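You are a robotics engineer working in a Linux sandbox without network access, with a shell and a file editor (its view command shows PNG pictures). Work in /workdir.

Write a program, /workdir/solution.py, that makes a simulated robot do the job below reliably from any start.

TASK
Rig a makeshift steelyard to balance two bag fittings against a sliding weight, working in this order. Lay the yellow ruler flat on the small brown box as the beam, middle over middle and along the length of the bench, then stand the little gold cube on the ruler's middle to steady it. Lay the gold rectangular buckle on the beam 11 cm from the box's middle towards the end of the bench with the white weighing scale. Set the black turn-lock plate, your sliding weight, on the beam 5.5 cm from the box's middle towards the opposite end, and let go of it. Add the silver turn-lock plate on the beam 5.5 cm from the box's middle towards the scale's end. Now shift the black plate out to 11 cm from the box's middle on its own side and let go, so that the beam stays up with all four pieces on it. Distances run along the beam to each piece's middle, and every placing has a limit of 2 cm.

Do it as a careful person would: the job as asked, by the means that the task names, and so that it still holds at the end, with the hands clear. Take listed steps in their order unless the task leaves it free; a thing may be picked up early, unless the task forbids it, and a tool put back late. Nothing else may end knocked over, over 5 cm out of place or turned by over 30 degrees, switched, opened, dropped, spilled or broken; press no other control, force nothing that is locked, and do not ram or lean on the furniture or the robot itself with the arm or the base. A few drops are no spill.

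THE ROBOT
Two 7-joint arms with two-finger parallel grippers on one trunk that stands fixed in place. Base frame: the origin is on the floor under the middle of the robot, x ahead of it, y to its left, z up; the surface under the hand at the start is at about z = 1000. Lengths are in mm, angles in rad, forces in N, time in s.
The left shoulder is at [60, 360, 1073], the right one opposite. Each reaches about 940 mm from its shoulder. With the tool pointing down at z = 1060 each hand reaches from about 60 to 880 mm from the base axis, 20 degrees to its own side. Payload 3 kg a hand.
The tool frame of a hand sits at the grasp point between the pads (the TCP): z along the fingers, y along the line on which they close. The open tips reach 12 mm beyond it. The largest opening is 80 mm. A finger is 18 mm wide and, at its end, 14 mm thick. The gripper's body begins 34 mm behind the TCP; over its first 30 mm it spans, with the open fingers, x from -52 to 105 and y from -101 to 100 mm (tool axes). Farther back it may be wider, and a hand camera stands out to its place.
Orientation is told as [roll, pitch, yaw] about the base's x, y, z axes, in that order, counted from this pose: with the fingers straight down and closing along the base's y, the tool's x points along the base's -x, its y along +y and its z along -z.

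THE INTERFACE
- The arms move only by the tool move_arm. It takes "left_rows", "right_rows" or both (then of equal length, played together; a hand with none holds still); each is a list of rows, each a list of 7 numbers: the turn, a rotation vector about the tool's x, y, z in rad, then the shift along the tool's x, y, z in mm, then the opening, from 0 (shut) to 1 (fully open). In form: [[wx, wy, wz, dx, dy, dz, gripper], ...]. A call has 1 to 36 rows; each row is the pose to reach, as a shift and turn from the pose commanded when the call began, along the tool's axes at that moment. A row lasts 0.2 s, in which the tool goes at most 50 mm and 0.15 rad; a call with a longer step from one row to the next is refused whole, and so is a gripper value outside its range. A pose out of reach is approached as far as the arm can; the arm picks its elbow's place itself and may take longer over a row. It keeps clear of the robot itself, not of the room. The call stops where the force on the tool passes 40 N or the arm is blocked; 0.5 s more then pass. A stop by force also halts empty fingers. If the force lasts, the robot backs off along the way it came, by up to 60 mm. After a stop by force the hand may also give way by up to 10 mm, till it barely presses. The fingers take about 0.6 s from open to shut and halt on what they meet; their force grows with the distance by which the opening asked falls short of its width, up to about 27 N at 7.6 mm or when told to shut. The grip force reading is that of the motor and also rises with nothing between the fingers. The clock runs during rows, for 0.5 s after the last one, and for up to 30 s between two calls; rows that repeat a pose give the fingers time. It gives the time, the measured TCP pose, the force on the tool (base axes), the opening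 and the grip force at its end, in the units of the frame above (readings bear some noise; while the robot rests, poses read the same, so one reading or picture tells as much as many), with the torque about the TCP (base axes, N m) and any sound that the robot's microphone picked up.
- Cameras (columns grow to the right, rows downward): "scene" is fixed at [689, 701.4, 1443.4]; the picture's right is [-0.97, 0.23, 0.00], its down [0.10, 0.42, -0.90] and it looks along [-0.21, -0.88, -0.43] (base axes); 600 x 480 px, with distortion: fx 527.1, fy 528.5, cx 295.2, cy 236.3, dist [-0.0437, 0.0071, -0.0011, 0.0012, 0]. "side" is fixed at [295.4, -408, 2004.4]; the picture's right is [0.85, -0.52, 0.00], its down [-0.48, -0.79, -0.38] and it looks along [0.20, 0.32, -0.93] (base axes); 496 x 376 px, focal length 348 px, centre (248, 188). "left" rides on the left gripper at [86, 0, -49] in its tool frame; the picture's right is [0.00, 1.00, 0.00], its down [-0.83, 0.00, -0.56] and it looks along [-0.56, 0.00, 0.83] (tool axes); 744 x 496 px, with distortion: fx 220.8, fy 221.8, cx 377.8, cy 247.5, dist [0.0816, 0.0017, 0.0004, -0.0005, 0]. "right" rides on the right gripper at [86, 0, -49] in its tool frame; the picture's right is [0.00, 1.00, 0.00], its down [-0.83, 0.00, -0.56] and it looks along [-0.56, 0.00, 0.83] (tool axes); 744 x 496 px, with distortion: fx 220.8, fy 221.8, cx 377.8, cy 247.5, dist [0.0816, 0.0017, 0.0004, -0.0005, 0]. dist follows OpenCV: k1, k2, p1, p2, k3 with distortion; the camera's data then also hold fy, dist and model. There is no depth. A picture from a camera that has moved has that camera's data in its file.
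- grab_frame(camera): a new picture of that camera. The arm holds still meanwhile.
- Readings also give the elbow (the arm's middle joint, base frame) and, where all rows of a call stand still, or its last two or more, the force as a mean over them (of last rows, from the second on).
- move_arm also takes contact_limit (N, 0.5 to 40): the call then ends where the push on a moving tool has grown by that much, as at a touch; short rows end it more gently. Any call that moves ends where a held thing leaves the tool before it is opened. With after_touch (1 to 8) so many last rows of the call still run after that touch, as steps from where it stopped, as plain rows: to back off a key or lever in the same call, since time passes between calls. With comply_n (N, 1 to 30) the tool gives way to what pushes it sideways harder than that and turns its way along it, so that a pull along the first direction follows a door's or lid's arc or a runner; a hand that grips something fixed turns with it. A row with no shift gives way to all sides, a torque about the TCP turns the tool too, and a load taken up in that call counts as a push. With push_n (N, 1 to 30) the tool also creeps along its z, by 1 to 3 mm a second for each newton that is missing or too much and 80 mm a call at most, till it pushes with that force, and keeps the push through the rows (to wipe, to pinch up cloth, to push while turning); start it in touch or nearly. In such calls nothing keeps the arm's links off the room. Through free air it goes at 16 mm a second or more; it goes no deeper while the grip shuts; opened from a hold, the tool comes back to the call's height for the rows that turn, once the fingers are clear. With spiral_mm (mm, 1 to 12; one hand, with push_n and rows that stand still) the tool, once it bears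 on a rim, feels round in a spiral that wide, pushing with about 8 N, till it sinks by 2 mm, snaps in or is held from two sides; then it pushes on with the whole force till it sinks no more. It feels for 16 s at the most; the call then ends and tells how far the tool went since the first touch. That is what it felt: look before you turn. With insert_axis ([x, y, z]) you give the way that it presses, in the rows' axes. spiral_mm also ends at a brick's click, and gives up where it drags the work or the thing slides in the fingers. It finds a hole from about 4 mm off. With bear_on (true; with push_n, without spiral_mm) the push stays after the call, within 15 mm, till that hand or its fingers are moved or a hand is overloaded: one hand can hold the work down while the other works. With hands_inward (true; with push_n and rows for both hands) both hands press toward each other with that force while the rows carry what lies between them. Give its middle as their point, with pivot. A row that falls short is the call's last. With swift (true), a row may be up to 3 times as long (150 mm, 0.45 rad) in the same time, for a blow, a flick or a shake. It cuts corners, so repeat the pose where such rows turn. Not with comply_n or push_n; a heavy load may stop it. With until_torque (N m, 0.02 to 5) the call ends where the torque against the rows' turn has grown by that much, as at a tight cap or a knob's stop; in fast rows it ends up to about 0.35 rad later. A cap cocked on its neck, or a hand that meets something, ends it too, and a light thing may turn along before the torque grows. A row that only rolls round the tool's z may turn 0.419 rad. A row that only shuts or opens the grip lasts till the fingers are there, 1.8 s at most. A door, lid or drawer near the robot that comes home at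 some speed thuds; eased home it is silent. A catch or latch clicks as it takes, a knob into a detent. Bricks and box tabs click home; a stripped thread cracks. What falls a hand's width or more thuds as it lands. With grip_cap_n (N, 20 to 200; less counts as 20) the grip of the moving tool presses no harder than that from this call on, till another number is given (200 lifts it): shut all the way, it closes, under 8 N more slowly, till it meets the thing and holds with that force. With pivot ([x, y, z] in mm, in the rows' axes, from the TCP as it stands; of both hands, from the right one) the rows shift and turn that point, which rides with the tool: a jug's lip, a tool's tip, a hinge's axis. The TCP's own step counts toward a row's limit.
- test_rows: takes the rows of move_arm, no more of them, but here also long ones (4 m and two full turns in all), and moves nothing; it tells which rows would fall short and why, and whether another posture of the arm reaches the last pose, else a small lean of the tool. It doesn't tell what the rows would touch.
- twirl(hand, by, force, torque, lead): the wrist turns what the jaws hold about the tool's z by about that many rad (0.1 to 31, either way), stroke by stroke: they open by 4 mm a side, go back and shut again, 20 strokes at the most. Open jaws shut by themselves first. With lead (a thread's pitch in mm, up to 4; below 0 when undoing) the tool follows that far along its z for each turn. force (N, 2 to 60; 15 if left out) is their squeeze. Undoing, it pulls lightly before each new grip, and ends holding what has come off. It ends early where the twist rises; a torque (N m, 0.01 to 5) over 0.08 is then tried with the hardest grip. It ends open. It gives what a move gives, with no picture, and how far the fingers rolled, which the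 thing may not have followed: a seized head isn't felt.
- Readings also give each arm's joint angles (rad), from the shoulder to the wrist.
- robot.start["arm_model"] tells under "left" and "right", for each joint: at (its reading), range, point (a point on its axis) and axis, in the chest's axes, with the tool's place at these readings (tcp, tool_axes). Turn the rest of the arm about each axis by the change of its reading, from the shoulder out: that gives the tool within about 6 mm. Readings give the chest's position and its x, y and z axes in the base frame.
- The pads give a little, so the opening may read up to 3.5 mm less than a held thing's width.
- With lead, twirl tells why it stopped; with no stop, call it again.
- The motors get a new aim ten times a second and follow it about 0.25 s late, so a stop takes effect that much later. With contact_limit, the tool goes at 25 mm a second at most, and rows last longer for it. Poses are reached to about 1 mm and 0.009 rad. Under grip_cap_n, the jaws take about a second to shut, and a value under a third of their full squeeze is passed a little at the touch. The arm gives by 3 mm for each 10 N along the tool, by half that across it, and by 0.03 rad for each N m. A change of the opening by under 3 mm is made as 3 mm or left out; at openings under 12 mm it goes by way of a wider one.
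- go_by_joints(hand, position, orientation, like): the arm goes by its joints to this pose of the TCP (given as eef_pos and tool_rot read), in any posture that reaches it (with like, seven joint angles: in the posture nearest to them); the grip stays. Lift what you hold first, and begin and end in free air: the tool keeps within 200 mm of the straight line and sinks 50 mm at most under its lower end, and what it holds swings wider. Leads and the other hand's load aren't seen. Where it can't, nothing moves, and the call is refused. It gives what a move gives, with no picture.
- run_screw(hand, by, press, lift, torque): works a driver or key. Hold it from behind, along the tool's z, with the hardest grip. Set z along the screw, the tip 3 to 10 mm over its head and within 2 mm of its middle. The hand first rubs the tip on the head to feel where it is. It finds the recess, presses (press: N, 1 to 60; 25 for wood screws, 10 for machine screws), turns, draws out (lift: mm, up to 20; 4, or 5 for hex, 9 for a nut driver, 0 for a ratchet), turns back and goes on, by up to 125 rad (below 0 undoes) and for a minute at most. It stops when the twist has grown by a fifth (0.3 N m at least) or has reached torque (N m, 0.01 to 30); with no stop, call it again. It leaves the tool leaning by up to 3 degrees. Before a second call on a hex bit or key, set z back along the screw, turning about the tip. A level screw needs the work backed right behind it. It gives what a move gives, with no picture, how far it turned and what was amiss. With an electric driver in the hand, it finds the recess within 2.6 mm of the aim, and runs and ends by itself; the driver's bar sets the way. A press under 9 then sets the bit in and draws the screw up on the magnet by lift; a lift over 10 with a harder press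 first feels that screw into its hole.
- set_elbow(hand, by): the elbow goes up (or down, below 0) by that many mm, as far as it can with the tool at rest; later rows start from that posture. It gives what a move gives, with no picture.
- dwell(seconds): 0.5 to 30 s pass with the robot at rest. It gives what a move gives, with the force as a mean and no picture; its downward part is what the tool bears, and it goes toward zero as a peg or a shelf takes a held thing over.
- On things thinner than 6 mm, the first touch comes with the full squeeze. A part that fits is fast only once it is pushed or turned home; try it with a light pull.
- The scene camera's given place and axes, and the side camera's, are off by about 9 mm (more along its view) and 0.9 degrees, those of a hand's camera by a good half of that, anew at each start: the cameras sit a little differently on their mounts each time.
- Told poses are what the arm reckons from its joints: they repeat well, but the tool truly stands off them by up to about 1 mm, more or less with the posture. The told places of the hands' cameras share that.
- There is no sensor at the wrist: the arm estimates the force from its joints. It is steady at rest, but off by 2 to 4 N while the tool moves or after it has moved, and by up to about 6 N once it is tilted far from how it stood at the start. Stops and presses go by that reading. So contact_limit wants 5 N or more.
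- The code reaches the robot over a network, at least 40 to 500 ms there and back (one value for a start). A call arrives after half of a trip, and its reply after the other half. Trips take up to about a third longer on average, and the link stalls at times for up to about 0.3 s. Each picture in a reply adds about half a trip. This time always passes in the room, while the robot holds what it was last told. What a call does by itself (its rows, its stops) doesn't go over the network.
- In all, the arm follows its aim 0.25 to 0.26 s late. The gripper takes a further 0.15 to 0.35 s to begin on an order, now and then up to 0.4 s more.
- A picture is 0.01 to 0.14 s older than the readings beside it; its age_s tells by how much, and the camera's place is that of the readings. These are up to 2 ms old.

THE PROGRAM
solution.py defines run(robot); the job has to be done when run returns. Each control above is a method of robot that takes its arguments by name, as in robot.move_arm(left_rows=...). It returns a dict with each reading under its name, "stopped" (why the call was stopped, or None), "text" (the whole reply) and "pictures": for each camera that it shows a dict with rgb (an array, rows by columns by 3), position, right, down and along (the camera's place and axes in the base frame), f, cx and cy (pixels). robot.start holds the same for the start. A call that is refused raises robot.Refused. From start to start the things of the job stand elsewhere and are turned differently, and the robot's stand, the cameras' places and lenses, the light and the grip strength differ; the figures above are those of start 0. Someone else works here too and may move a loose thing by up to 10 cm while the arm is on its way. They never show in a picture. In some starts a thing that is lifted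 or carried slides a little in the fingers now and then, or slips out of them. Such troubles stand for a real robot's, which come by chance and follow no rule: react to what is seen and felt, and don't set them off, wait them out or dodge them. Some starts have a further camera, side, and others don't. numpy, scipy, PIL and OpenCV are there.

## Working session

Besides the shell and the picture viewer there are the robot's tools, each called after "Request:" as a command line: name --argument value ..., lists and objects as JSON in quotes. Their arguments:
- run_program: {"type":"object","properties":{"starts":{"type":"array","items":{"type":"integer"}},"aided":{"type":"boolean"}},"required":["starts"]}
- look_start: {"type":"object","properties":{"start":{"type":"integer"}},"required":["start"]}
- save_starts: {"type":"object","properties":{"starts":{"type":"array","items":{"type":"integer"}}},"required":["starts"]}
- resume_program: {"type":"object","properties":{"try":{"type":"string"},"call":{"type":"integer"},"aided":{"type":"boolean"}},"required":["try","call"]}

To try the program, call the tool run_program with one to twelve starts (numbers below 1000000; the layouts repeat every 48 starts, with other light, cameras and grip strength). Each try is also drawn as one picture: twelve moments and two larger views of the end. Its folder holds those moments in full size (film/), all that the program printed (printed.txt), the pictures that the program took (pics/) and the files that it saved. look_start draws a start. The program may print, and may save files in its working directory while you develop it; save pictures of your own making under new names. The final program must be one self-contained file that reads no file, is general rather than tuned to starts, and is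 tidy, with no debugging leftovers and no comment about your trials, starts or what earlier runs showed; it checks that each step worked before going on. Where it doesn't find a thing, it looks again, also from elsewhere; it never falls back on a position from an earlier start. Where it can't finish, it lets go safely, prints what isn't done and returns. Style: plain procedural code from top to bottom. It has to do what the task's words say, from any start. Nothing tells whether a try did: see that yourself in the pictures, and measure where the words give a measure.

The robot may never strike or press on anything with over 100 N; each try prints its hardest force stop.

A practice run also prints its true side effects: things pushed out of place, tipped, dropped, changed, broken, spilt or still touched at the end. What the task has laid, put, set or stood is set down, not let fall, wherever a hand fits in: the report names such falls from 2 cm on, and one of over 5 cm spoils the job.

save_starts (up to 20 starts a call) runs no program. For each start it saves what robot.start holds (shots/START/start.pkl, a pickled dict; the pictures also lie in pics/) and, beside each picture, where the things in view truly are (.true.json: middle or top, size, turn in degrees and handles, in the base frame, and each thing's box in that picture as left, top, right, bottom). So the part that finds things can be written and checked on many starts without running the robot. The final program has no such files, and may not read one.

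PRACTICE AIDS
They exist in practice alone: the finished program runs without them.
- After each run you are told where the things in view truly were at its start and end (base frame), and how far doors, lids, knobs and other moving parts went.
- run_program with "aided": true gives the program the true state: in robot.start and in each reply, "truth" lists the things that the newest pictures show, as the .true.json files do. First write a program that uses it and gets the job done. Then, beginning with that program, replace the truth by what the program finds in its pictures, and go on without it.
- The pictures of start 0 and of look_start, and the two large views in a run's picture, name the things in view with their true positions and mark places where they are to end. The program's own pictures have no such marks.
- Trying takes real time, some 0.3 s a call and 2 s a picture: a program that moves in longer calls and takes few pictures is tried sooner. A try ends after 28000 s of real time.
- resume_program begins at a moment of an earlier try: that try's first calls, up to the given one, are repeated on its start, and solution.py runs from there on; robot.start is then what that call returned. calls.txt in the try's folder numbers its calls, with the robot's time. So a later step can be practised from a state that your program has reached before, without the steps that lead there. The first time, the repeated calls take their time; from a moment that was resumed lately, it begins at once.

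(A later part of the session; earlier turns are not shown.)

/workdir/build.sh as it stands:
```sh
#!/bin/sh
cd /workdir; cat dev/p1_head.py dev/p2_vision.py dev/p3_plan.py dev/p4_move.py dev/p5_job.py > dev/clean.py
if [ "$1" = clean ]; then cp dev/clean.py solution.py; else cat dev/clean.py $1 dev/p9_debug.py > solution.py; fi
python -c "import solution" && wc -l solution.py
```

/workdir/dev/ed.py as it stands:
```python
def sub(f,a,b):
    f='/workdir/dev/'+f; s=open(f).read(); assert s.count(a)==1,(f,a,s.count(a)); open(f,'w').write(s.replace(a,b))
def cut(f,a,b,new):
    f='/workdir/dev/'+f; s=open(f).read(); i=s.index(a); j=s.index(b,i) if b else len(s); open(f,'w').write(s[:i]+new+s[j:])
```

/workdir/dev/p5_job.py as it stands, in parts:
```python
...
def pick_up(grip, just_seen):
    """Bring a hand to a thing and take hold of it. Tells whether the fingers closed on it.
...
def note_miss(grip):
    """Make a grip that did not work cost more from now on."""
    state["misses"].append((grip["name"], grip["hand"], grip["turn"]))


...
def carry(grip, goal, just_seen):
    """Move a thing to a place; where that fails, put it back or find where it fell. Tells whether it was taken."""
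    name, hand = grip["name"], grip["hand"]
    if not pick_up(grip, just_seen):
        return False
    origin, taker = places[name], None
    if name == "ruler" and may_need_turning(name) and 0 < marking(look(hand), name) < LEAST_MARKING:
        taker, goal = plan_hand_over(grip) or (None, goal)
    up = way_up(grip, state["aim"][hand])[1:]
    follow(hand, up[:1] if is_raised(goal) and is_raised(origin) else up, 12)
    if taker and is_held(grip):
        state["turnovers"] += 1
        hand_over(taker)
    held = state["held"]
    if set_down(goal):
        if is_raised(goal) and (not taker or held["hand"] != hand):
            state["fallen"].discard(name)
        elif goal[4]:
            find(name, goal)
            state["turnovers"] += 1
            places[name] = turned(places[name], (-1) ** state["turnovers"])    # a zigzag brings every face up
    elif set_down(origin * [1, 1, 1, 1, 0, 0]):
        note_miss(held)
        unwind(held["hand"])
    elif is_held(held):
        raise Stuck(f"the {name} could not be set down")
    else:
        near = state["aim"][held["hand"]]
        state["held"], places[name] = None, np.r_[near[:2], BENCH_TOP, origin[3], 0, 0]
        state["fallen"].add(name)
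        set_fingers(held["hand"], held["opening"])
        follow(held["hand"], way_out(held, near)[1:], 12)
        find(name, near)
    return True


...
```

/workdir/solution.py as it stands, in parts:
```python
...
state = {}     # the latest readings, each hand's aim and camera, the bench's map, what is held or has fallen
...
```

Request:
run_program --starts '[40,41,42,43,44,45,46,47]'

```text
start 40: the program ran to its end; ended at 361 s after 143 calls; force stops 0; side effects: none; picture: runs/030_start40/film.png
truly, at the start (base frame, mm): ruler middle [441.0, -510.0, 1001.0], turned -90.0 degrees; small brown box middle [570.0, -100.0, 1035.0], turned -90.0 degrees; letter die middle [466.0, -143.0, 1011.0], turned 83.0 degrees; buckle middle [503.0, 220.0, 1002.0], turned -19.0 degrees; turn-lock plate middle [490.0, 150.0, 1008.0], turned -90.0 degrees; turn-lock plate middle [410.0, -90.0, 1008.0], turned -90.0 degrees; counting scale tare key middle [453.0, 438.0, 1050.0], slid to -0.0 (shut 0.0, open 2.0); sample key middle [453.0, 466.0, 1050.0], slid to -0.0 (shut 0.0, open 2.0)
truly, at the end (base frame, mm): ruler middle [569.0, -102.0, 1071.0], turned 91.0 degrees; small brown box middle [570.0, -100.0, 1035.0], turned -90.0 degrees; letter die middle [568.0, -101.0, 1084.0], turned 91.0 degrees; buckle middle [566.0, 8.0, 1075.0], turned -89.0 degrees; turn-lock plate middle [569.0, -211.0, 1081.0], turned -89.0 degrees; turn-lock plate middle [566.0, -44.0, 1081.0], turned -89.0 degrees; counting scale middle [580.0, 570.0, 1040.0], turned -90.0 degrees; parcel tape roll middle [520.0, -850.0, 1072.0], turned 91.0 degrees; parcel tape roll middle [520.0, -850.0, 1024.0], turned 37.0 degrees
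truly, parts that move: counting scale tare key slides from 0 (shut) to 2 (open) mm: -0 at the start, -0 to -0 on the way, -0 at the end; sample key slides from 0 (shut) to 2 (open) mm: -0 at the start, -0 to -0 on the way, -0 at the end; counting scale pan slides from -2 (shut) to 12 (open) mm: 0.5 at the start, 0.5 to 0.5 on the way, 0.5 at the end
Done: the beam is up with all four pieces in their places.

start 41: the program ran to its end; ended at 469 s after 192 calls; force stops 0; side effects: none; picture: runs/030_start41/film.png
truly, at the start (base frame, mm): ruler middle [708.0, -281.0, 1001.0], turned -90.0 degrees; small brown box middle [670.0, 50.0, 1035.0], turned -90.0 degrees; letter die middle [598.0, -47.0, 1011.0], turned -109.0 degrees; buckle middle [511.0, 145.0, 1002.0], turned -144.0 degrees; turn-lock plate middle [590.0, 300.0, 1008.0], turned -90.0 degrees; turn-lock plate middle [510.0, 60.0, 1008.0], turned -90.0 degrees; counting scale tare key middle [553.0, 588.0, 1050.0], slid to -0.0 (shut 0.0, open 2.0); sample key middle [553.0, 616.0, 1050.0], slid to -0.0 (shut 0.0, open 2.0)
truly, at the end (base frame, mm): ruler middle [670.0, 48.0, 1071.0], turned -91.0 degrees; small brown box middle [670.0, 50.0, 1035.0], turned -90.0 degrees; letter die middle [668.0, 47.0, 1084.0], turned 179.0 degrees; buckle middle [670.0, 159.0, 1075.0], turned 90.0 degrees; turn-lock plate middle [669.0, -62.0, 1081.0], turned -91.0 degrees; turn-lock plate middle [670.0, 103.0, 1081.0], turned -88.0 degrees; parcel tape roll middle [620.0, -700.0, 1072.0], turned 91.0 degrees; parcel tape roll middle [620.0, -700.0, 1024.0], turned 37.0 degrees; small tape roll middle [550.0, -871.0, 1081.0], turned -90.0 degrees
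truly, parts that move: counting scale tare key slides from 0 (shut) to 2 (open) mm: -0 at the start, -0 to -0 on the way, -0 at the end; sample key slides from 0 (shut) to 2 (open) mm: -0 at the start, -0 to -0 on the way, -0 at the end; counting scale pan slides from -2 (shut) to 12 (open) mm: 0.5 at the start, 0.5 to 0.5 on the way, 0.5 at the end
Done: the beam is up with all four pieces in their places.

start 42: the program ran to its end; ended at 336 s after 126 calls; force stops 0; side effects: none; picture: runs/030_start42/film.png
truly, at the start (base frame, mm): ruler middle [534.0, -455.0, 1001.0], turned -90.0 degrees; small brown box middle [670.0, 0.0, 1035.0], turned -90.0 degrees; letter die middle [509.0, -65.0, 1011.0], turned -74.0 degrees; buckle middle [619.0, 109.0, 1002.0], turned -90.0 degrees; turn-lock plate middle [590.0, 250.0, 1008.0], turned -90.0 degrees; turn-lock plate middle [510.0, 10.0, 1008.0], turned -90.0 degrees; counting scale tare key middle [553.0, 538.0, 1050.0], slid to -0.0 (shut 0.0, open 2.0); sample key middle [553.0, 566.0, 1050.0], slid to -0.0 (shut 0.0, open 2.0)
truly, at the end (base frame, mm): ruler middle [671.0, -2.0, 1071.0], turned 90.0 degrees; small brown box middle [670.0, 0.0, 1035.0], turned -90.0 degrees; letter die middle [670.0, -1.0, 1084.0], turned -89.0 degrees; buckle middle [671.0, 112.0, 1075.0], turned -89.0 degrees; turn-lock plate middle [673.0, -110.0, 1081.0], turned -89.0 degrees; turn-lock plate middle [671.0, 57.0, 1081.0], turned -89.0 degrees; parcel tape roll middle [620.0, -750.0, 1072.0], turned 91.0 degrees; counting scale middle [680.0, 670.0, 1040.0], turned -90.0 degrees; parcel tape roll middle [620.0, -750.0, 1024.0], turned 37.0 degrees
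truly, parts that move: counting scale tare key slides from 0 (shut) to 2 (open) mm: -0 at the start, -0 to -0 on the way, -0 at the end; sample key slides from 0 (shut) to 2 (open) mm: -0 at the start, -0 to -0 on the way, -0 at the end; counting scale pan slides from -2 (shut) to 12 (open) mm: 0.5 at the start, 0.5 to 0.5 on the way, 0.5 at the end
Done: the beam is up with all four pieces in their places.

start 43: the program ran to its end; ended at 285 s after 111 calls; force stops 0; side effects: none; picture: runs/030_start43/film.png
truly, at the start (base frame, mm): ruler middle [584.0, -296.0, 1001.0], turned -90.0 degrees; small brown box middle [670.0, 0.0, 1035.0], turned -90.0 degrees; letter die middle [495.0, -77.0, 1011.0], turned -10.0 degrees; buckle middle [774.0, 74.0, 1002.0], turned 175.0 degrees; turn-lock plate middle [590.0, 250.0, 1008.0], turned -90.0 degrees; turn-lock plate middle [510.0, 10.0, 1008.0], turned -90.0 degrees; counting scale tare key middle [553.0, 538.0, 1050.0], slid to -0.0 (shut 0.0, open 2.0); sample key middle [553.0, 566.0, 1050.0], slid to -0.0 (shut 0.0, open 2.0)
truly, at the end (base frame, mm): ruler middle [669.0, 0.0, 1071.0], turned -90.0 degrees; small brown box middle [670.0, 0.0, 1035.0], turned -90.0 degrees; letter die middle [671.0, -1.0, 1084.0], turned 1.0 degrees; buckle middle [670.0, 110.0, 1075.0], turned -89.0 degrees; turn-lock plate middle [671.0, -112.0, 1081.0], turned -90.0 degrees; turn-lock plate middle [670.0, 58.0, 1081.0], turned -90.0 degrees; parcel tape roll middle [620.0, -750.0, 1072.0], turned 91.0 degrees; parcel tape roll middle [620.0, -750.0, 1024.0], turned 37.0 degrees
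truly, parts that move: counting scale tare key slides from 0 (shut) to 2 (open) mm: -0 at the start, -0 to -0 on the way, -0 at the end; sample key slides from 0 (shut) to 2 (open) mm: -0 at the start, -0 to -0 on the way, -0 at the end; counting scale pan slides from -2 (shut) to 12 (open) mm: 0.5 at the start, 0.5 to 0.5 on the way, 0.5 at the end
Done: the beam is up with all four pieces in their places.

start 44: the program ran to its end; ended at 406 s after 184 calls; force stops 0; side effects: none; picture: runs/030_start44/film.png
truly, at the start (base frame, mm): ruler middle [756.0, -226.0, 1001.0], turned -90.0 degrees; small brown box middle [670.0, 0.0, 1035.0], turned -90.0 degrees; letter die middle [716.0, -139.0, 1011.0], turned -52.0 degrees; buckle middle [743.0, 169.0, 1002.0], turned -97.0 degrees; turn-lock plate middle [590.0, 250.0, 1008.0], turned -90.0 degrees; turn-lock plate middle [510.0, 10.0, 1008.0], turned -90.0 degrees; counting scale tare key middle [553.0, 538.0, 1050.0], slid to -0.0 (shut 0.0, open 2.0); sample key middle [553.0, 566.0, 1050.0], slid to -0.0 (shut 0.0, open 2.0)
truly, at the end (base frame, mm): ruler middle [672.0, 1.0, 1071.0], turned -90.0 degrees; small brown box middle [670.0, 0.0, 1035.0], turned -90.0 degrees; letter die middle [675.0, -1.0, 1084.0], turned 179.0 degrees; buckle middle [672.0, 108.0, 1075.0], turned -89.0 degrees; turn-lock plate middle [676.0, -113.0, 1081.0], turned -91.0 degrees; turn-lock plate middle [676.0, 56.0, 1081.0], turned -90.0 degrees; parcel tape roll middle [620.0, -750.0, 1072.0], turned 91.0 degrees; parcel tape roll middle [620.0, -750.0, 1024.0], turned 37.0 degrees
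truly, parts that move: counting scale tare key slides from 0 (shut) to 2 (open) mm: -0 at the start, -0 to -0 on the way, -0 at the end; sample key slides from 0 (shut) to 2 (open) mm: -0 at the start, -0 to -0 on the way, -0 at the end; counting scale pan slides from -2 (shut) to 12 (open) mm: 0.5 at the start, 0.5 to 0.5 on the way, 0.5 at the end
Done: the beam is up with all four pieces in their places.

start 45: the program ran to its end; ended at 299 s after 127 calls; force stops 0; side effects: none; picture: runs/030_start45/film.png
truly, at the start (base frame, mm): ruler middle [668.0, -478.0, 1001.0], turned -90.0 degrees; small brown box middle [670.0, -50.0, 1035.0], turned -90.0 degrees; letter die middle [770.0, -125.0, 1011.0], turned 150.0 degrees; buckle middle [563.0, -56.0, 1002.0], turned -93.0 degrees; turn-lock plate middle [590.0, 200.0, 1008.0], turned -90.0 degrees; turn-lock plate middle [510.0, -40.0, 1008.0], turned -90.0 degrees; counting scale tare key middle [553.0, 488.0, 1050.0], slid to -0.0 (shut 0.0, open 2.0); sample key middle [553.0, 516.0, 1050.0], slid to -0.0 (shut 0.0, open 2.0)
truly, at the end (base frame, mm): ruler middle [667.0, -55.0, 1071.0], turned 90.0 degrees; small brown box middle [670.0, -50.0, 1035.0], turned -90.0 degrees; letter die middle [666.0, -49.0, 1084.0], turned 1.0 degrees; buckle middle [669.0, 60.0, 1075.0], turned -89.0 degrees; turn-lock plate middle [666.0, -160.0, 1081.0], turned -90.0 degrees; turn-lock plate middle [667.0, 6.0, 1081.0], turned -90.0 degrees; sample key middle [553.0, 516.0, 1050.0], slid to -0.0 (shut 0.0, open 2.0); counting scale tare key middle [553.0, 488.0, 1050.0], slid to -0.0 (shut 0.0, open 2.0); eyelet box middle [735.0, 600.0, 1170.0], turned -87.0 degrees;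 counting scale pan middle [708.0, 620.0, 1099.0], slid to 0.5 (shut -2.0, open 12.0); zip stop box middle [735.0, 600.0, 1126.0], turned -93.0 degrees; counting scale middle [680.0, 620.0, 1040.0], turned -90.0 degrees; parcel tape roll middle [620.0, -800.0, 1072.0], turned 91.0 degrees; parcel tape roll middle [620.0, -800.0, 1024.0], turned 37.0 degrees
truly, parts that move: counting scale tare key slides from 0 (shut) to 2 (open) mm: -0 at the start, -0 to -0 on the way, -0 at the end; sample key slides from 0 (shut) to 2 (open) mm: -0 at the start, -0 to -0 on the way, -0 at the end; counting scale pan slides from -2 (shut) to 12 (open) mm: 0.5 at the start, 0.5 to 0.5 on the way, 0.5 at the end
Done: the beam is up with all four pieces in their places.

start 46: the program ran to its end; ended at 282 s after 115 calls; force stops 0; side effects: none; picture: runs/030_start46/film.png
truly, at the start (base frame, mm): ruler middle [503.0, -131.0, 1001.0], turned -90.0 degrees; small brown box middle [570.0, -100.0, 1035.0], turned -90.0 degrees; letter die middle [687.0, -275.0, 1011.0], turned -10.0 degrees; buckle middle [601.0, 198.0, 1002.0], turned 100.0 degrees; turn-lock plate middle [490.0, 150.0, 1008.0], turned -90.0 degrees; turn-lock plate middle [410.0, -90.0, 1008.0], turned -90.0 degrees; counting scale tare key middle [453.0, 438.0, 1050.0], slid to -0.0 (shut 0.0, open 2.0); eyelet box middle [635.0, 550.0, 1170.0], turned -87.0 degrees; zip stop box middle [635.0, 550.0, 1126.0], turned -93.0 degrees; counting scale pan middle [608.0, 570.0, 1099.0], slid to 0.5 (shut -2.0, open 12.0); counting scale middle [580.0, 570.0, 1040.0], turned -90.0 degrees
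truly, at the end (base frame, mm): ruler middle [570.0, -100.0, 1071.0], turned -90.0 degrees; small brown box middle [570.0, -100.0, 1035.0], turned -90.0 degrees; letter die middle [569.0, -100.0, 1084.0], turned -179.0 degrees; buckle middle [569.0, 11.0, 1075.0], turned 90.0 degrees; turn-lock plate middle [572.0, -211.0, 1081.0], turned -90.0 degrees; turn-lock plate middle [572.0, -47.0, 1081.0], turned -90.0 degrees; sample key middle [453.0, 466.0, 1050.0], slid to -0.0 (shut 0.0, open 2.0); counting scale tare key middle [453.0, 438.0, 1050.0], slid to -0.0 (shut 0.0, open 2.0); eyelet box middle [635.0, 550.0, 1170.0], turned -87.0 degrees; counting scale pan middle [608.0, 570.0, 1099.0], slid to 0.5 (shut -2.0, open 12.0); zip stop box middle [635.0, 550.0, 1126.0], turned -93.0 degrees; counting scale middle [580.0, 570.0, 1040.0], turned -90.0 degrees; parcel tape roll middle [520.0, -850.0, 1072.0], turned 91.0 degrees; parcel tape roll middle [520.0, -850.0, 1024.0], turned 37.0 degrees
truly, parts that move: counting scale tare key slides from 0 (shut) to 2 (open) mm: -0 at the start, -0 to -0 on the way, -0 at the end; counting scale pan slides from -2 (shut) to 12 (open) mm: 0.5 at the start, 0.5 to 0.5 on the way, 0.5 at the end; sample key slides from 0 (shut) to 2 (open) mm: -0 at the start, -0 to -0 on the way, -0 at the end
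Done: the beam is up with all four pieces in their places.

start 47: the program ran to its end; ended at 316 s after 124 calls; force stops 0; side effects: none; picture: runs/030_start47/film.png
truly, at the start (base frame, mm): ruler middle [597.0, -242.0, 1001.0], turned -90.0 degrees; small brown box middle [670.0, 0.0, 1035.0], turned -90.0 degrees; letter die middle [520.0, -104.0, 1011.0], turned -88.0 degrees; buckle middle [707.0, 94.0, 1002.0], turned -141.0 degrees; turn-lock plate middle [590.0, 250.0, 1008.0], turned -90.0 degrees; turn-lock plate middle [510.0, 10.0, 1008.0], turned -90.0 degrees; counting scale tare key middle [553.0, 538.0, 1050.0], slid to -0.0 (shut 0.0, open 2.0); sample key middle [553.0, 566.0, 1050.0], slid to -0.0 (shut 0.0, open 2.0)
truly, at the end (base frame, mm): ruler middle [669.0, 0.0, 1071.0], turned -91.0 degrees; small brown box middle [670.0, 0.0, 1035.0], turned -90.0 degrees; letter die middle [669.0, 1.0, 1084.0], turned -90.0 degrees; buckle middle [669.0, 110.0, 1075.0], turned -91.0 degrees; turn-lock plate middle [668.0, -109.0, 1081.0], turned -90.0 degrees; turn-lock plate middle [669.0, 56.0, 1081.0], turned -90.0 degrees; parcel tape roll middle [620.0, -750.0, 1072.0], turned 91.0 degrees; counting scale pan middle [708.0, 670.0, 1099.0], slid to 0.5 (shut -2.0, open 12.0); counting scale middle [680.0, 670.0, 1040.0], turned -90.0 degrees; parcel tape roll middle [620.0, -750.0, 1024.0], turned 37.0 degrees
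truly, parts that move: counting scale tare key slides from 0 (shut) to 2 (open) mm: -0 at the start, -0 to -0 on the way, -0 at the end; sample key slides from 0 (shut) to 2 (open) mm: -0 at the start, -0 to -0 on the way, -0 at the end; counting scale pan slides from -2 (shut) to 12 (open) mm: 0.5 at the start, 0.5 to 0.5 on the way, 0.5 at the end
Done: the beam is up with all four pieces in their places.
```

```bash
cd /workdir && ls runs/030_start41; awk '{print $4,$5,$6,$7}' runs/030_start41/calls.txt | sort | uniq -c; cat runs/030_start41/printed.txt; ls runs/030_start41/pics | head -4; ls runs/030_start41/pics | wc -l
```

```text
calls.txt
film
film.png
pics
printed.txt
solution.py
     53 grab_frame   
    136 move_arm   
      3 test_rows   
Done: the beam is up with all four pieces in their places.
000_left.json
000_left.png
000_right.json
000_right.png
114
```

View /workdir/runs/030_start41/film.png

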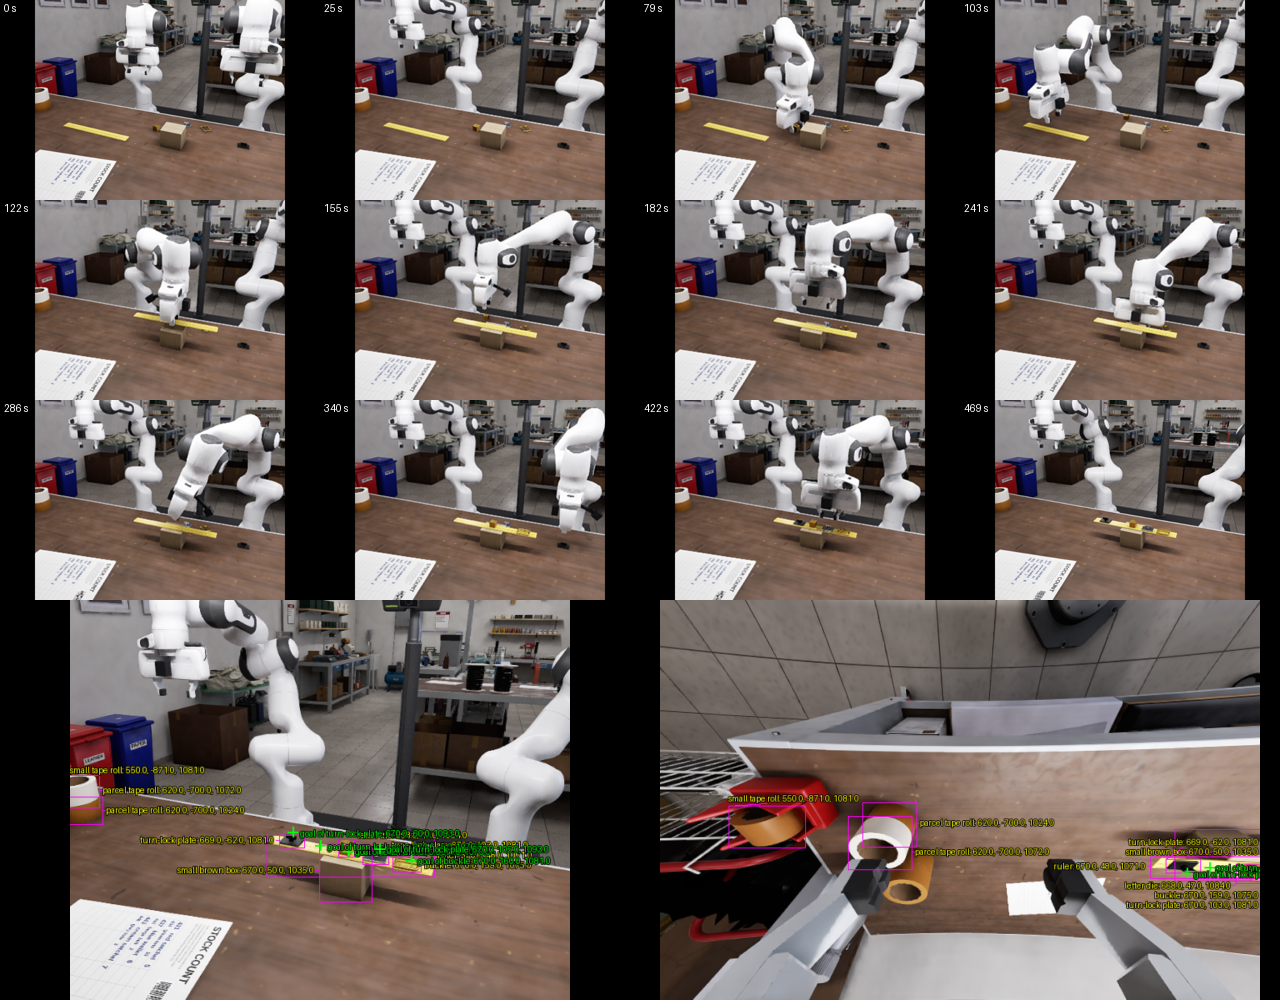

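```bash
cd /workdir && cp solution.py dev/final_030.py && python - <<'E'
exec(open('dev/ed.py').read())
sub('p5_job.py','''    if not pick_up(grip, just_seen):
        return False
''','''    if not pick_up(grip, just_seen):
        print(f"The {name} was not picked up; looking for it again.")
        return False
''')
sub('p5_job.py','''        note_miss(held)
''','''        print(f"The {name} could not be placed and was put back.")
        note_miss(held)
''')
sub('p5_job.py','''        near = state["aim"][held["hand"]]
''','''        print(f"The {name} fell from the fingers; looking for it.")
        near = state["aim"][held["hand"]]
''')
E
./build.sh clean; diff dev/final_030.py solution.py
```

```text
1212 solution.py
1085a1086
>         print(f"The {name} was not picked up; looking for it again.")
1103a1105
>         print(f"The {name} could not be placed and was put back.")
1108a1111
>         print(f"The {name} fell from the fingers; looking for it.")
```

Request:
run_program --starts '[1001,2317,4460,7789,12345,23456,54321,98765,314159,777777]'

```text
start 1001: the program ran to its end; ended at 288 s after 117 calls; force stops 0; side effects: none; picture: runs/031_start1001/film.png
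truly, at the start (base frame, mm): ruler middle [708.0, -281.0, 1001.0], turned -90.0 degrees; small brown box middle [670.0, 50.0, 1035.0], turned -90.0 degrees; letter die middle [598.0, -47.0, 1011.0], turned -109.0 degrees; buckle middle [511.0, 145.0, 1002.0], turned -144.0 degrees; turn-lock plate middle [590.0, 300.0, 1008.0], turned -90.0 degrees; turn-lock plate middle [510.0, 60.0, 1008.0], turned -90.0 degrees; counting scale tare key middle [553.0, 588.0, 1050.0], slid to -0.0 (shut 0.0, open 2.0); sample key middle [553.0, 616.0, 1050.0], slid to -0.0 (shut 0.0, open 2.0)
truly, at the end (base frame, mm): ruler middle [670.0, 47.0, 1071.0], turned -91.0 degrees; small brown box middle [670.0, 50.0, 1035.0], turned -90.0 degrees; letter die middle [669.0, 51.0, 1084.0], turned -90.0 degrees; buckle middle [670.0, 159.0, 1075.0], turned -91.0 degrees; turn-lock plate middle [667.0, -62.0, 1081.0], turned -91.0 degrees; turn-lock plate middle [669.0, 104.0, 1081.0], turned -91.0 degrees; parcel tape roll middle [620.0, -700.0, 1072.0], turned 91.0 degrees; parcel tape roll middle [620.0, -700.0, 1024.0], turned 37.0 degrees; zip stop box middle [735.0, 700.0, 1126.0], turned -93.0 degrees; counting scale pan middle [708.0, 720.0, 1099.0], slid to 0.5 (shut -2.0, open 12.0); counting scale middle [680.0, 720.0, 1040.0], turned -90.0 degrees; small tape roll middle [550.0, -871.0, 1081.0], turned -90.0 degrees
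truly, parts that move: counting scale tare key slides from 0 (shut) to 2 (open) mm: -0 at the start, -0 to -0 on the way, -0 at the end; sample key slides from 0 (shut) to 2 (open) mm: -0 at the start, -0 to -0 on the way, -0 at the end; counting scale pan slides from -2 (shut) to 12 (open) mm: 0.5 at the start, 0.5 to 0.5 on the way, 0.5 at the end
Done: the beam is up with all four pieces in their places.

start 2317: the program ran to its end; ended at 380 s after 157 calls; force stops 0; side effects: none; picture: runs/031_start2317/film.png
truly, at the start (base frame, mm): ruler middle [750.0, -194.0, 1001.0], turned -90.0 degrees; small brown box middle [620.0, 0.0, 1035.0], turned -90.0 degrees; letter die middle [711.0, -395.0, 1011.0], turned 140.0 degrees; buckle middle [584.0, -95.0, 1002.0], turned -58.0 degrees; turn-lock plate middle [540.0, 250.0, 1008.0], turned -90.0 degrees; turn-lock plate middle [460.0, 10.0, 1008.0], turned -90.0 degrees; counting scale tare key middle [503.0, 538.0, 1050.0], slid to -0.0 (shut 0.0, open 2.0); sample key middle [503.0, 566.0, 1050.0], slid to -0.0 (shut 0.0, open 2.0)
truly, at the end (base frame, mm): ruler middle [620.0, -1.0, 1071.0], turned -91.0 degrees; small brown box middle [620.0, 0.0, 1035.0], turned -90.0 degrees; letter die middle [621.0, 1.0, 1084.0], turned 179.0 degrees; buckle middle [623.0, 111.0, 1075.0], turned -90.0 degrees; turn-lock plate middle [622.0, -110.0, 1081.0], turned -91.0 degrees; turn-lock plate middle [623.0, 58.0, 1081.0], turned -91.0 degrees; eyelet box middle [685.0, 650.0, 1170.0], turned -87.0 degrees; zip stop box middle [685.0, 650.0, 1126.0], turned -93.0 degrees; counting scale pan middle [658.0, 670.0, 1099.0], slid to 0.5 (shut -2.0, open 12.0); parcel tape roll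 middle [570.0, -750.0, 1072.0], turned 91.0 degrees; counting scale middle [630.0, 670.0, 1040.0], turned -90.0 degrees; parcel tape roll middle [570.0, -750.0, 1024.0], turned 37.0 degrees; parcel tape roll middle [721.0, -721.0, 1072.0], turned -71.0 degrees
truly, parts that move: counting scale tare key slides from 0 (shut) to 2 (open) mm: -0 at the start, -0 to -0 on the way, -0 at the end; sample key slides from 0 (shut) to 2 (open) mm: -0 at the start, -0 to -0 on the way, -0 at the end; counting scale pan slides from -2 (shut) to 12 (open) mm: 0.5 at the start, 0.5 to 0.5 on the way, 0.5 at the end
The buckle fell from the fingers; looking for it.
The ruler fell from the fingers; looking for it.
Done: the beam is up with all four pieces in their places.

start 4460: the program ran to its end; ended at 1094 s after 484 calls; force stops 0; side effects: none; picture: runs/031_start4460/film.png
truly, at the start (base frame, mm): ruler middle [756.0, -226.0, 1001.0], turned -90.0 degrees; small brown box middle [670.0, 0.0, 1035.0], turned -90.0 degrees; letter die middle [716.0, -139.0, 1011.0], turned -52.0 degrees; buckle middle [743.0, 169.0, 1002.0], turned -97.0 degrees; turn-lock plate middle [590.0, 250.0, 1008.0], turned -90.0 degrees; turn-lock plate middle [510.0, 10.0, 1008.0], turned -90.0 degrees; counting scale tare key middle [553.0, 538.0, 1050.0], slid to -0.0 (shut 0.0, open 2.0); sample key middle [553.0, 566.0, 1050.0], slid to -0.0 (shut 0.0, open 2.0)
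truly, at the end (base frame, mm): ruler middle [663.0, -2.0, 1071.0], turned -86.0 degrees; small brown box middle [670.0, 0.0, 1035.0], turned -90.0 degrees; letter die middle [662.0, 2.0, 1084.0], turned -176.0 degrees; buckle middle [656.0, 109.0, 1075.0], turned 94.0 degrees; turn-lock plate middle [668.0, -53.0, 1081.0], turned -86.0 degrees; turn-lock plate middle [658.0, 56.0, 1081.0], turned -85.0 degrees; eyelet box middle [735.0, 650.0, 1170.0], turned -87.0 degrees; parcel tape roll middle [620.0, -750.0, 1072.0], turned 91.0 degrees; counting scale pan middle [708.0, 670.0, 1099.0], slid to 0.5 (shut -2.0, open 12.0); zip stop box middle [735.0, 650.0, 1126.0], turned -93.0 degrees; counting scale middle [680.0, 670.0, 1040.0], turned -90.0 degrees; parcel tape roll middle [620.0, -750.0, 1024.0], turned 37.0 degrees
truly, parts that move: counting scale tare key slides from 0 (shut) to 2 (open) mm: -0 at the start, -0 to -0 on the way, -0 at the end; sample key slides from 0 (shut) to 2 (open) mm: -0 at the start, -0 to -0 on the way, -0 at the end; counting scale pan slides from -2 (shut) to 12 (open) mm: 0.5 at the start, 0.5 to 0.5 on the way, 0.5 at the end
The buckle was not picked up; looking for it again.
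The buckle was not picked up; looking for it again.
Not finished, as row 1 steps farther than a row can; nothing moved. Not done: black plate at -110 mm.

start 7789: the program ran to its end; ended at 365 s after 171 calls; force stops 0; side effects: none; picture: runs/031_start7789/film.png
truly, at the start (base frame, mm): ruler middle [750.0, -194.0, 1001.0], turned -90.0 degrees; small brown box middle [620.0, 0.0, 1035.0], turned -90.0 degrees; letter die middle [711.0, -395.0, 1011.0], turned 140.0 degrees; buckle middle [584.0, -95.0, 1002.0], turned -58.0 degrees; turn-lock plate middle [540.0, 250.0, 1008.0], turned -90.0 degrees; turn-lock plate middle [460.0, 10.0, 1008.0], turned -90.0 degrees; counting scale tare key middle [503.0, 538.0, 1050.0], slid to -0.0 (shut 0.0, open 2.0); sample key middle [503.0, 566.0, 1050.0], slid to -0.0 (shut 0.0, open 2.0); eyelet box middle [685.0, 650.0, 1170.0], turned -87.0 degrees; zip stop box middle [685.0, 650.0, 1126.0], turned -93.0 degrees; counting scale pan middle [658.0, 670.0, 1099.0], slid to 0.5 (shut -2.0, open 12.0)
truly, at the end (base frame, mm): ruler middle [619.0, 1.0, 1071.0], turned -90.0 degrees; small brown box middle [620.0, 0.0, 1035.0], turned -90.0 degrees; letter die middle [618.0, 0.0, 1084.0], turned -180.0 degrees; buckle middle [618.0, 109.0, 1075.0], turned -90.0 degrees; turn-lock plate middle [619.0, -110.0, 1081.0], turned -90.0 degrees; turn-lock plate middle [619.0, 56.0, 1081.0], turned -89.0 degrees; eyelet box middle [685.0, 650.0, 1170.0], turned -87.0 degrees; zip stop box middle [685.0, 650.0, 1126.0], turned -93.0 degrees; counting scale pan middle [658.0, 670.0, 1099.0], slid to 0.5 (shut -2.0, open 12.0); parcel tape roll middle [570.0, -750.0, 1072.0], turned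 91.0 degrees; counting scale middle [630.0, 670.0, 1040.0], turned -90.0 degrees; parcel tape roll middle [570.0, -750.0, 1024.0], turned 37.0 degrees; parcel tape roll middle [721.0, -721.0, 1072.0], turned -71.0 degrees
truly, parts that move: counting scale tare key slides from 0 (shut) to 2 (open) mm: -0 at the start, -0 to -0 on the way, -0 at the end; sample key slides from 0 (shut) to 2 (open) mm: -0 at the start, -0 to -0 on the way, -0 at the end; counting scale pan slides from -2 (shut) to 12 (open) mm: 0.5 at the start, 0.5 to 0.5 on the way, 0.5 at the end
The buckle fell from the fingers; looking for it.
The black plate fell from the fingers; looking for it.
The black plate fell from the fingers; looking for it.
The black plate fell from the fingers; looking for it.
Done: the beam is up with all four pieces in their places.

start 12345: the program ran to its end; ended at 427 s after 178 calls; force stops 0; side effects: none; picture: runs/031_start12345/film.png
truly, at the start (base frame, mm): ruler middle [606.0, -528.0, 1001.0], turned -90.0 degrees; small brown box middle [670.0, -50.0, 1035.0], turned -90.0 degrees; letter die middle [605.0, -182.0, 1011.0], turned 72.0 degrees; buckle middle [716.0, 146.0, 1002.0], turned 136.0 degrees; turn-lock plate middle [590.0, 200.0, 1008.0], turned -90.0 degrees; turn-lock plate middle [510.0, -40.0, 1008.0], turned -90.0 degrees; counting scale tare key middle [553.0, 488.0, 1050.0], slid to -0.0 (shut 0.0, open 2.0); eyelet box middle [735.0, 600.0, 1170.0], turned -87.0 degrees; zip stop box middle [735.0, 600.0, 1126.0], turned -93.0 degrees; counting scale pan middle [708.0, 620.0, 1099.0], slid to 0.5 (shut -2.0, open 12.0)
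truly, at the end (base frame, mm): ruler middle [670.0, -50.0, 1071.0], turned 90.0 degrees; small brown box middle [670.0, -50.0, 1035.0], turned -90.0 degrees; letter die middle [671.0, -51.0, 1084.0], turned 90.0 degrees; buckle middle [670.0, 60.0, 1075.0], turned 90.0 degrees; turn-lock plate middle [670.0, -161.0, 1081.0], turned -91.0 degrees; turn-lock plate middle [671.0, 5.0, 1081.0], turned -90.0 degrees; parcel tape roll middle [620.0, -800.0, 1072.0], turned 91.0 degrees
truly, parts that move: counting scale tare key slides from 0 (shut) to 2 (open) mm: -0 at the start, -0 to -0 on the way, -0 at the end; counting scale pan slides from -2 (shut) to 12 (open) mm: 0.5 at the start, 0.5 to 0.5 on the way, 0.5 at the end; sample key slides from 0 (shut) to 2 (open) mm: -0 at the start, -0 to -0 on the way, -0 at the end
The ruler fell from the fingers; looking for it.
The silver plate fell from the fingers; looking for it.
Done: the beam is up with all four pieces in their places.

start 23456: the program ran to its end; ended at 290 s after 117 calls; force stops 0; side effects: none; picture: runs/031_start23456/film.png
truly, at the start (base frame, mm): ruler middle [766.0, -465.0, 1001.0], turned -90.0 degrees; small brown box middle [720.0, -50.0, 1035.0], turned -90.0 degrees; letter die middle [542.0, -207.0, 1011.0], turned 49.0 degrees; buckle middle [530.0, -132.0, 1002.0], turned 115.0 degrees; turn-lock plate middle [640.0, 200.0, 1008.0], turned -90.0 degrees; turn-lock plate middle [560.0, -40.0, 1008.0], turned -90.0 degrees; counting scale tare key middle [603.0, 488.0, 1050.0], slid to -0.0 (shut 0.0, open 2.0)
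truly, at the end (base frame, mm): ruler middle [721.0, -54.0, 1071.0], turned 90.0 degrees; small brown box middle [720.0, -50.0, 1035.0], turned -90.0 degrees; letter die middle [722.0, -50.0, 1084.0], turned 90.0 degrees; buckle middle [721.0, 62.0, 1075.0], turned 90.0 degrees; turn-lock plate middle [724.0, -161.0, 1081.0], turned -90.0 degrees; turn-lock plate middle [721.0, 8.0, 1081.0], turned -89.0 degrees; counting scale middle [730.0, 620.0, 1040.0], turned -90.0 degrees; parcel tape roll middle [670.0, -800.0, 1072.0], turned 91.0 degrees
truly, parts that move: counting scale tare key slides from 0 (shut) to 2 (open) mm: -0 at the start, -0 to -0 on the way, -0 at the end; sample key slides from 0 (shut) to 2 (open) mm: -0 at the start, -0 to -0 on the way, -0 at the end; counting scale pan slides from -2 (shut) to 12 (open) mm: 0.5 at the start, 0.5 to 0.5 on the way, 0.5 at the end
Done: the beam is up with all four pieces in their places.

start 54321: the program ran to its end; ended at 273 s after 112 calls; force stops 0; side effects: none; picture: runs/031_start54321/film.png
truly, at the start (base frame, mm): ruler middle [499.0, -236.0, 1001.0], turned -90.0 degrees; small brown box middle [670.0, -50.0, 1035.0], turned -90.0 degrees; letter die middle [753.0, -238.0, 1011.0], turned -163.0 degrees; buckle middle [669.0, 242.0, 1002.0], turned 126.0 degrees; turn-lock plate middle [590.0, 200.0, 1008.0], turned -90.0 degrees; turn-lock plate middle [510.0, -40.0, 1008.0], turned -90.0 degrees; counting scale tare key middle [553.0, 488.0, 1050.0], slid to -0.0 (shut 0.0, open 2.0); sample key middle [553.0, 516.0, 1050.0], slid to -0.0 (shut 0.0, open 2.0); eyelet box middle [735.0, 600.0, 1170.0], turned -87.0 degrees; zip stop box middle [735.0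, 600.0, 1126.0], turned -93.0 degrees
truly, at the end (base frame, mm): ruler middle [670.0, -52.0, 1071.0], turned -91.0 degrees; small brown box middle [670.0, -50.0, 1035.0], turned -90.0 degrees; letter die middle [668.0, -50.0, 1084.0], turned 89.0 degrees; buckle middle [670.0, 62.0, 1075.0], turned 90.0 degrees; turn-lock plate middle [671.0, -160.0, 1081.0], turned -90.0 degrees; turn-lock plate middle [670.0, 7.0, 1081.0], turned -90.0 degrees; sample key middle [553.0, 516.0, 1050.0], slid to -0.0 (shut 0.0, open 2.0); counting scale tare key middle [553.0, 488.0, 1050.0], slid to -0.0 (shut 0.0, open 2.0); eyelet box middle [735.0, 600.0, 1170.0], turned -87.0 degrees; counting scale pan middle [708.0, 620.0, 1099.0], slid to 0.5 (shut -2.0, open 12.0); zip stop box middle [735.0, 600.0, 1126.0], turned -93.0 degrees; counting scale middle [680.0, 620.0, 1040.0], turned -90.0 degrees; parcel tape roll middle [620.0, -800.0, 1072.0], turned 91.0 degrees; parcel tape roll middle [620.0, -800.0, 1024.0], turned 37.0 degrees
truly, parts that move: counting scale tare key slides from 0 (shut) to 2 (open) mm: -0 at the start, -0 to -0 on the way, -0 at the end; sample key slides from 0 (shut) to 2 (open) mm: -0 at the start, -0 to -0 on the way, -0 at the end; counting scale pan slides from -2 (shut) to 12 (open) mm: 0.5 at the start, 0.5 to 0.5 on the way, 0.5 at the end
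Done: the beam is up with all four pieces in their places.

start 98765: the program ran to its end; ended at 272 s after 109 calls; force stops 0; side effects: none; picture: runs/031_start98765/film.png
truly, at the start (base frame, mm): ruler middle [389.0, -231.0, 1001.0], turned -90.0 degrees; small brown box middle [570.0, 0.0, 1035.0], turned -90.0 degrees; letter die middle [702.0, -52.0, 1011.0], turned 147.0 degrees; buckle middle [611.0, 256.0, 1002.0], turned -34.0 degrees; turn-lock plate middle [490.0, 250.0, 1008.0], turned -90.0 degrees; turn-lock plate middle [410.0, 10.0, 1008.0], turned -90.0 degrees; eyelet box middle [635.0, 650.0, 1170.0], turned -87.0 degrees; counting scale tare key middle [453.0, 538.0, 1050.0], slid to -0.0 (shut 0.0, open 2.0); zip stop box middle [635.0, 650.0, 1126.0], turned -93.0 degrees; sample key middle [453.0, 566.0, 1050.0], slid to -0.0 (shut 0.0, open 2.0); counting scale pan middle [608.0, 670.0, 1099.0], slid to 0.5 (shut -2.0, open 12.0); order sheet middle [870.0, -270.0, 1000.0], its own corners [[792.0, -435.0, 1000.0], [999.0, -398.0, 1000.0], [948.0, -106.0, 1000.0], [741.0, -142.0, 1000.0]], 100% lying open; counting scale middle [580.0, 670.0, 1040.0], turned -90.0 degrees
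truly, at the end (base frame, mm): ruler middle [569.0, -6.0, 1071.0], turned -90.0 degrees; small brown box middle [570.0, 0.0, 1035.0], turned -90.0 degrees; letter die middle [570.0, 1.0, 1084.0], turned 0.0 degrees; buckle middle [566.0, 110.0, 1075.0], turned 89.0 degrees; turn-lock plate middle [569.0, -109.0, 1081.0], turned -90.0 degrees; turn-lock plate middle [568.0, 56.0, 1081.0], turned -90.0 degrees; zip stop box middle [635.0, 650.0, 1126.0], turned -93.0 degrees; parcel tape roll middle [520.0, -750.0, 1072.0], turned 91.0 degrees; parcel tape roll middle [520.0, -750.0, 1024.0], turned 37.0 degrees; parcel tape roll middle [671.0, -721.0, 1072.0], turned -71.0 degrees; lid middle [670.0, -830.0, 1222.0], turned -90.0 degrees; parcel tape roll middle [670.0, -721.0, 1024.0], turned -82.0 degrees
truly, parts that move: counting scale tare key slides from 0 (shut) to 2 (open) mm: -0 at the start, -0 to -0 on the way, -0 at the end; sample key slides from 0 (shut) to 2 (open) mm: -0 at the start, -0 to -0 on the way, -0 at the end; counting scale pan slides from -2 (shut) to 12 (open) mm: 0.5 at the start, 0.5 to 0.5 on the way, 0.5 at the end
Done: the beam is up with all four pieces in their places.

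start 314159: the program ran to its end; ended at 323 s after 130 calls; force stops 0; side effects: none; picture: runs/031_start314159/film.png
truly, at the start (base frame, mm): ruler middle [597.0, -242.0, 1001.0], turned -90.0 degrees; small brown box middle [670.0, 0.0, 1035.0], turned -90.0 degrees; letter die middle [520.0, -104.0, 1011.0], turned -88.0 degrees; buckle middle [707.0, 94.0, 1002.0], turned -141.0 degrees; turn-lock plate middle [590.0, 250.0, 1008.0], turned -90.0 degrees; turn-lock plate middle [510.0, 10.0, 1008.0], turned -90.0 degrees
truly, at the end (base frame, mm): ruler middle [668.0, -1.0, 1071.0], turned -90.0 degrees; small brown box middle [670.0, 0.0, 1035.0], turned -90.0 degrees; letter die middle [669.0, 0.0, 1084.0], turned -90.0 degrees; buckle middle [669.0, 110.0, 1075.0], turned -91.0 degrees; turn-lock plate middle [670.0, -111.0, 1081.0], turned -90.0 degrees; turn-lock plate middle [670.0, 54.0, 1081.0], turned -91.0 degrees; parcel tape roll middle [620.0, -750.0, 1072.0], turned 91.0 degrees; counting scale pan middle [708.0, 670.0, 1099.0], slid to 0.5 (shut -2.0, open 12.0); counting scale middle [680.0, 670.0, 1040.0], turned -90.0 degrees; parcel tape roll middle [620.0, -750.0, 1024.0], turned 37.0 degrees
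truly, parts that move: counting scale pan slides from -2 (shut) to 12 (open) mm: 0.5 at the start, 0.5 to 0.5 on the way, 0.5 at the end; counting scale tare key slides from 0 (shut) to 2 (open) mm: -0 at the start, -0 to -0 on the way, -0 at the end; sample key slides from 0 (shut) to 2 (open) mm: -0 at the start, -0 to -0 on the way, -0 at the end
Done: the beam is up with all four pieces in their places.

start 777777: the program ran to its end; ended at 307 s after 111 calls; force stops 0; side effects: none; picture: runs/031_start777777/film.png
truly, at the start (base frame, mm): ruler middle [499.0, -236.0, 1001.0], turned -90.0 degrees; small brown box middle [670.0, -50.0, 1035.0], turned -90.0 degrees; letter die middle [753.0, -238.0, 1011.0], turned -163.0 degrees; buckle middle [669.0, 242.0, 1002.0], turned 126.0 degrees; turn-lock plate middle [590.0, 200.0, 1008.0], turned -90.0 degrees; turn-lock plate middle [510.0, -40.0, 1008.0], turned -90.0 degrees; counting scale tare key middle [553.0, 488.0, 1050.0], slid to -0.0 (shut 0.0, open 2.0); sample key middle [553.0, 516.0, 1050.0], slid to -0.0 (shut 0.0, open 2.0); order sheet middle [970.0, -320.0, 1000.0], its own corners [[892.0, -484.0, 1000.0], [1099.0, -448.0, 1000.0], [1048.0, -156.0, 1000.0], [841.0, -192.0, 1000.0]], 100% lying open
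truly, at the end (base frame, mm): ruler middle [670.0, -57.0, 1071.0], turned -90.0 degrees; small brown box middle [670.0, -50.0, 1035.0], turned -90.0 degrees; letter die middle [671.0, -50.0, 1084.0], turned -91.0 degrees; buckle middle [670.0, 62.0, 1075.0], turned 90.0 degrees; turn-lock plate middle [672.0, -160.0, 1081.0], turned -90.0 degrees; turn-lock plate middle [672.0, 5.0, 1081.0], turned -90.0 degrees; eyelet box middle [735.0, 600.0, 1170.0], turned -87.0 degrees; counting scale pan middle [708.0, 620.0, 1099.0], slid to 0.5 (shut -2.0, open 12.0); zip stop box middle [735.0, 600.0, 1126.0], turned -93.0 degrees; counting scale middle [680.0, 620.0, 1040.0], turned -90.0 degrees; parcel tape roll middle [620.0, -800.0, 1072.0], turned 91.0 degrees
truly, parts that move: counting scale tare key slides from 0 (shut) to 2 (open) mm: -0 at the start, -0 to -0 on the way, -0 at the end; sample key slides from 0 (shut) to 2 (open) mm: -0 at the start, -0 to -0 on the way, -0 at the end; counting scale pan slides from -2 (shut) to 12 (open) mm: 0.5 at the start, 0.5 to 0.5 on the way, 0.5 at the end
Done: the beam is up with all four pieces in their places.
```

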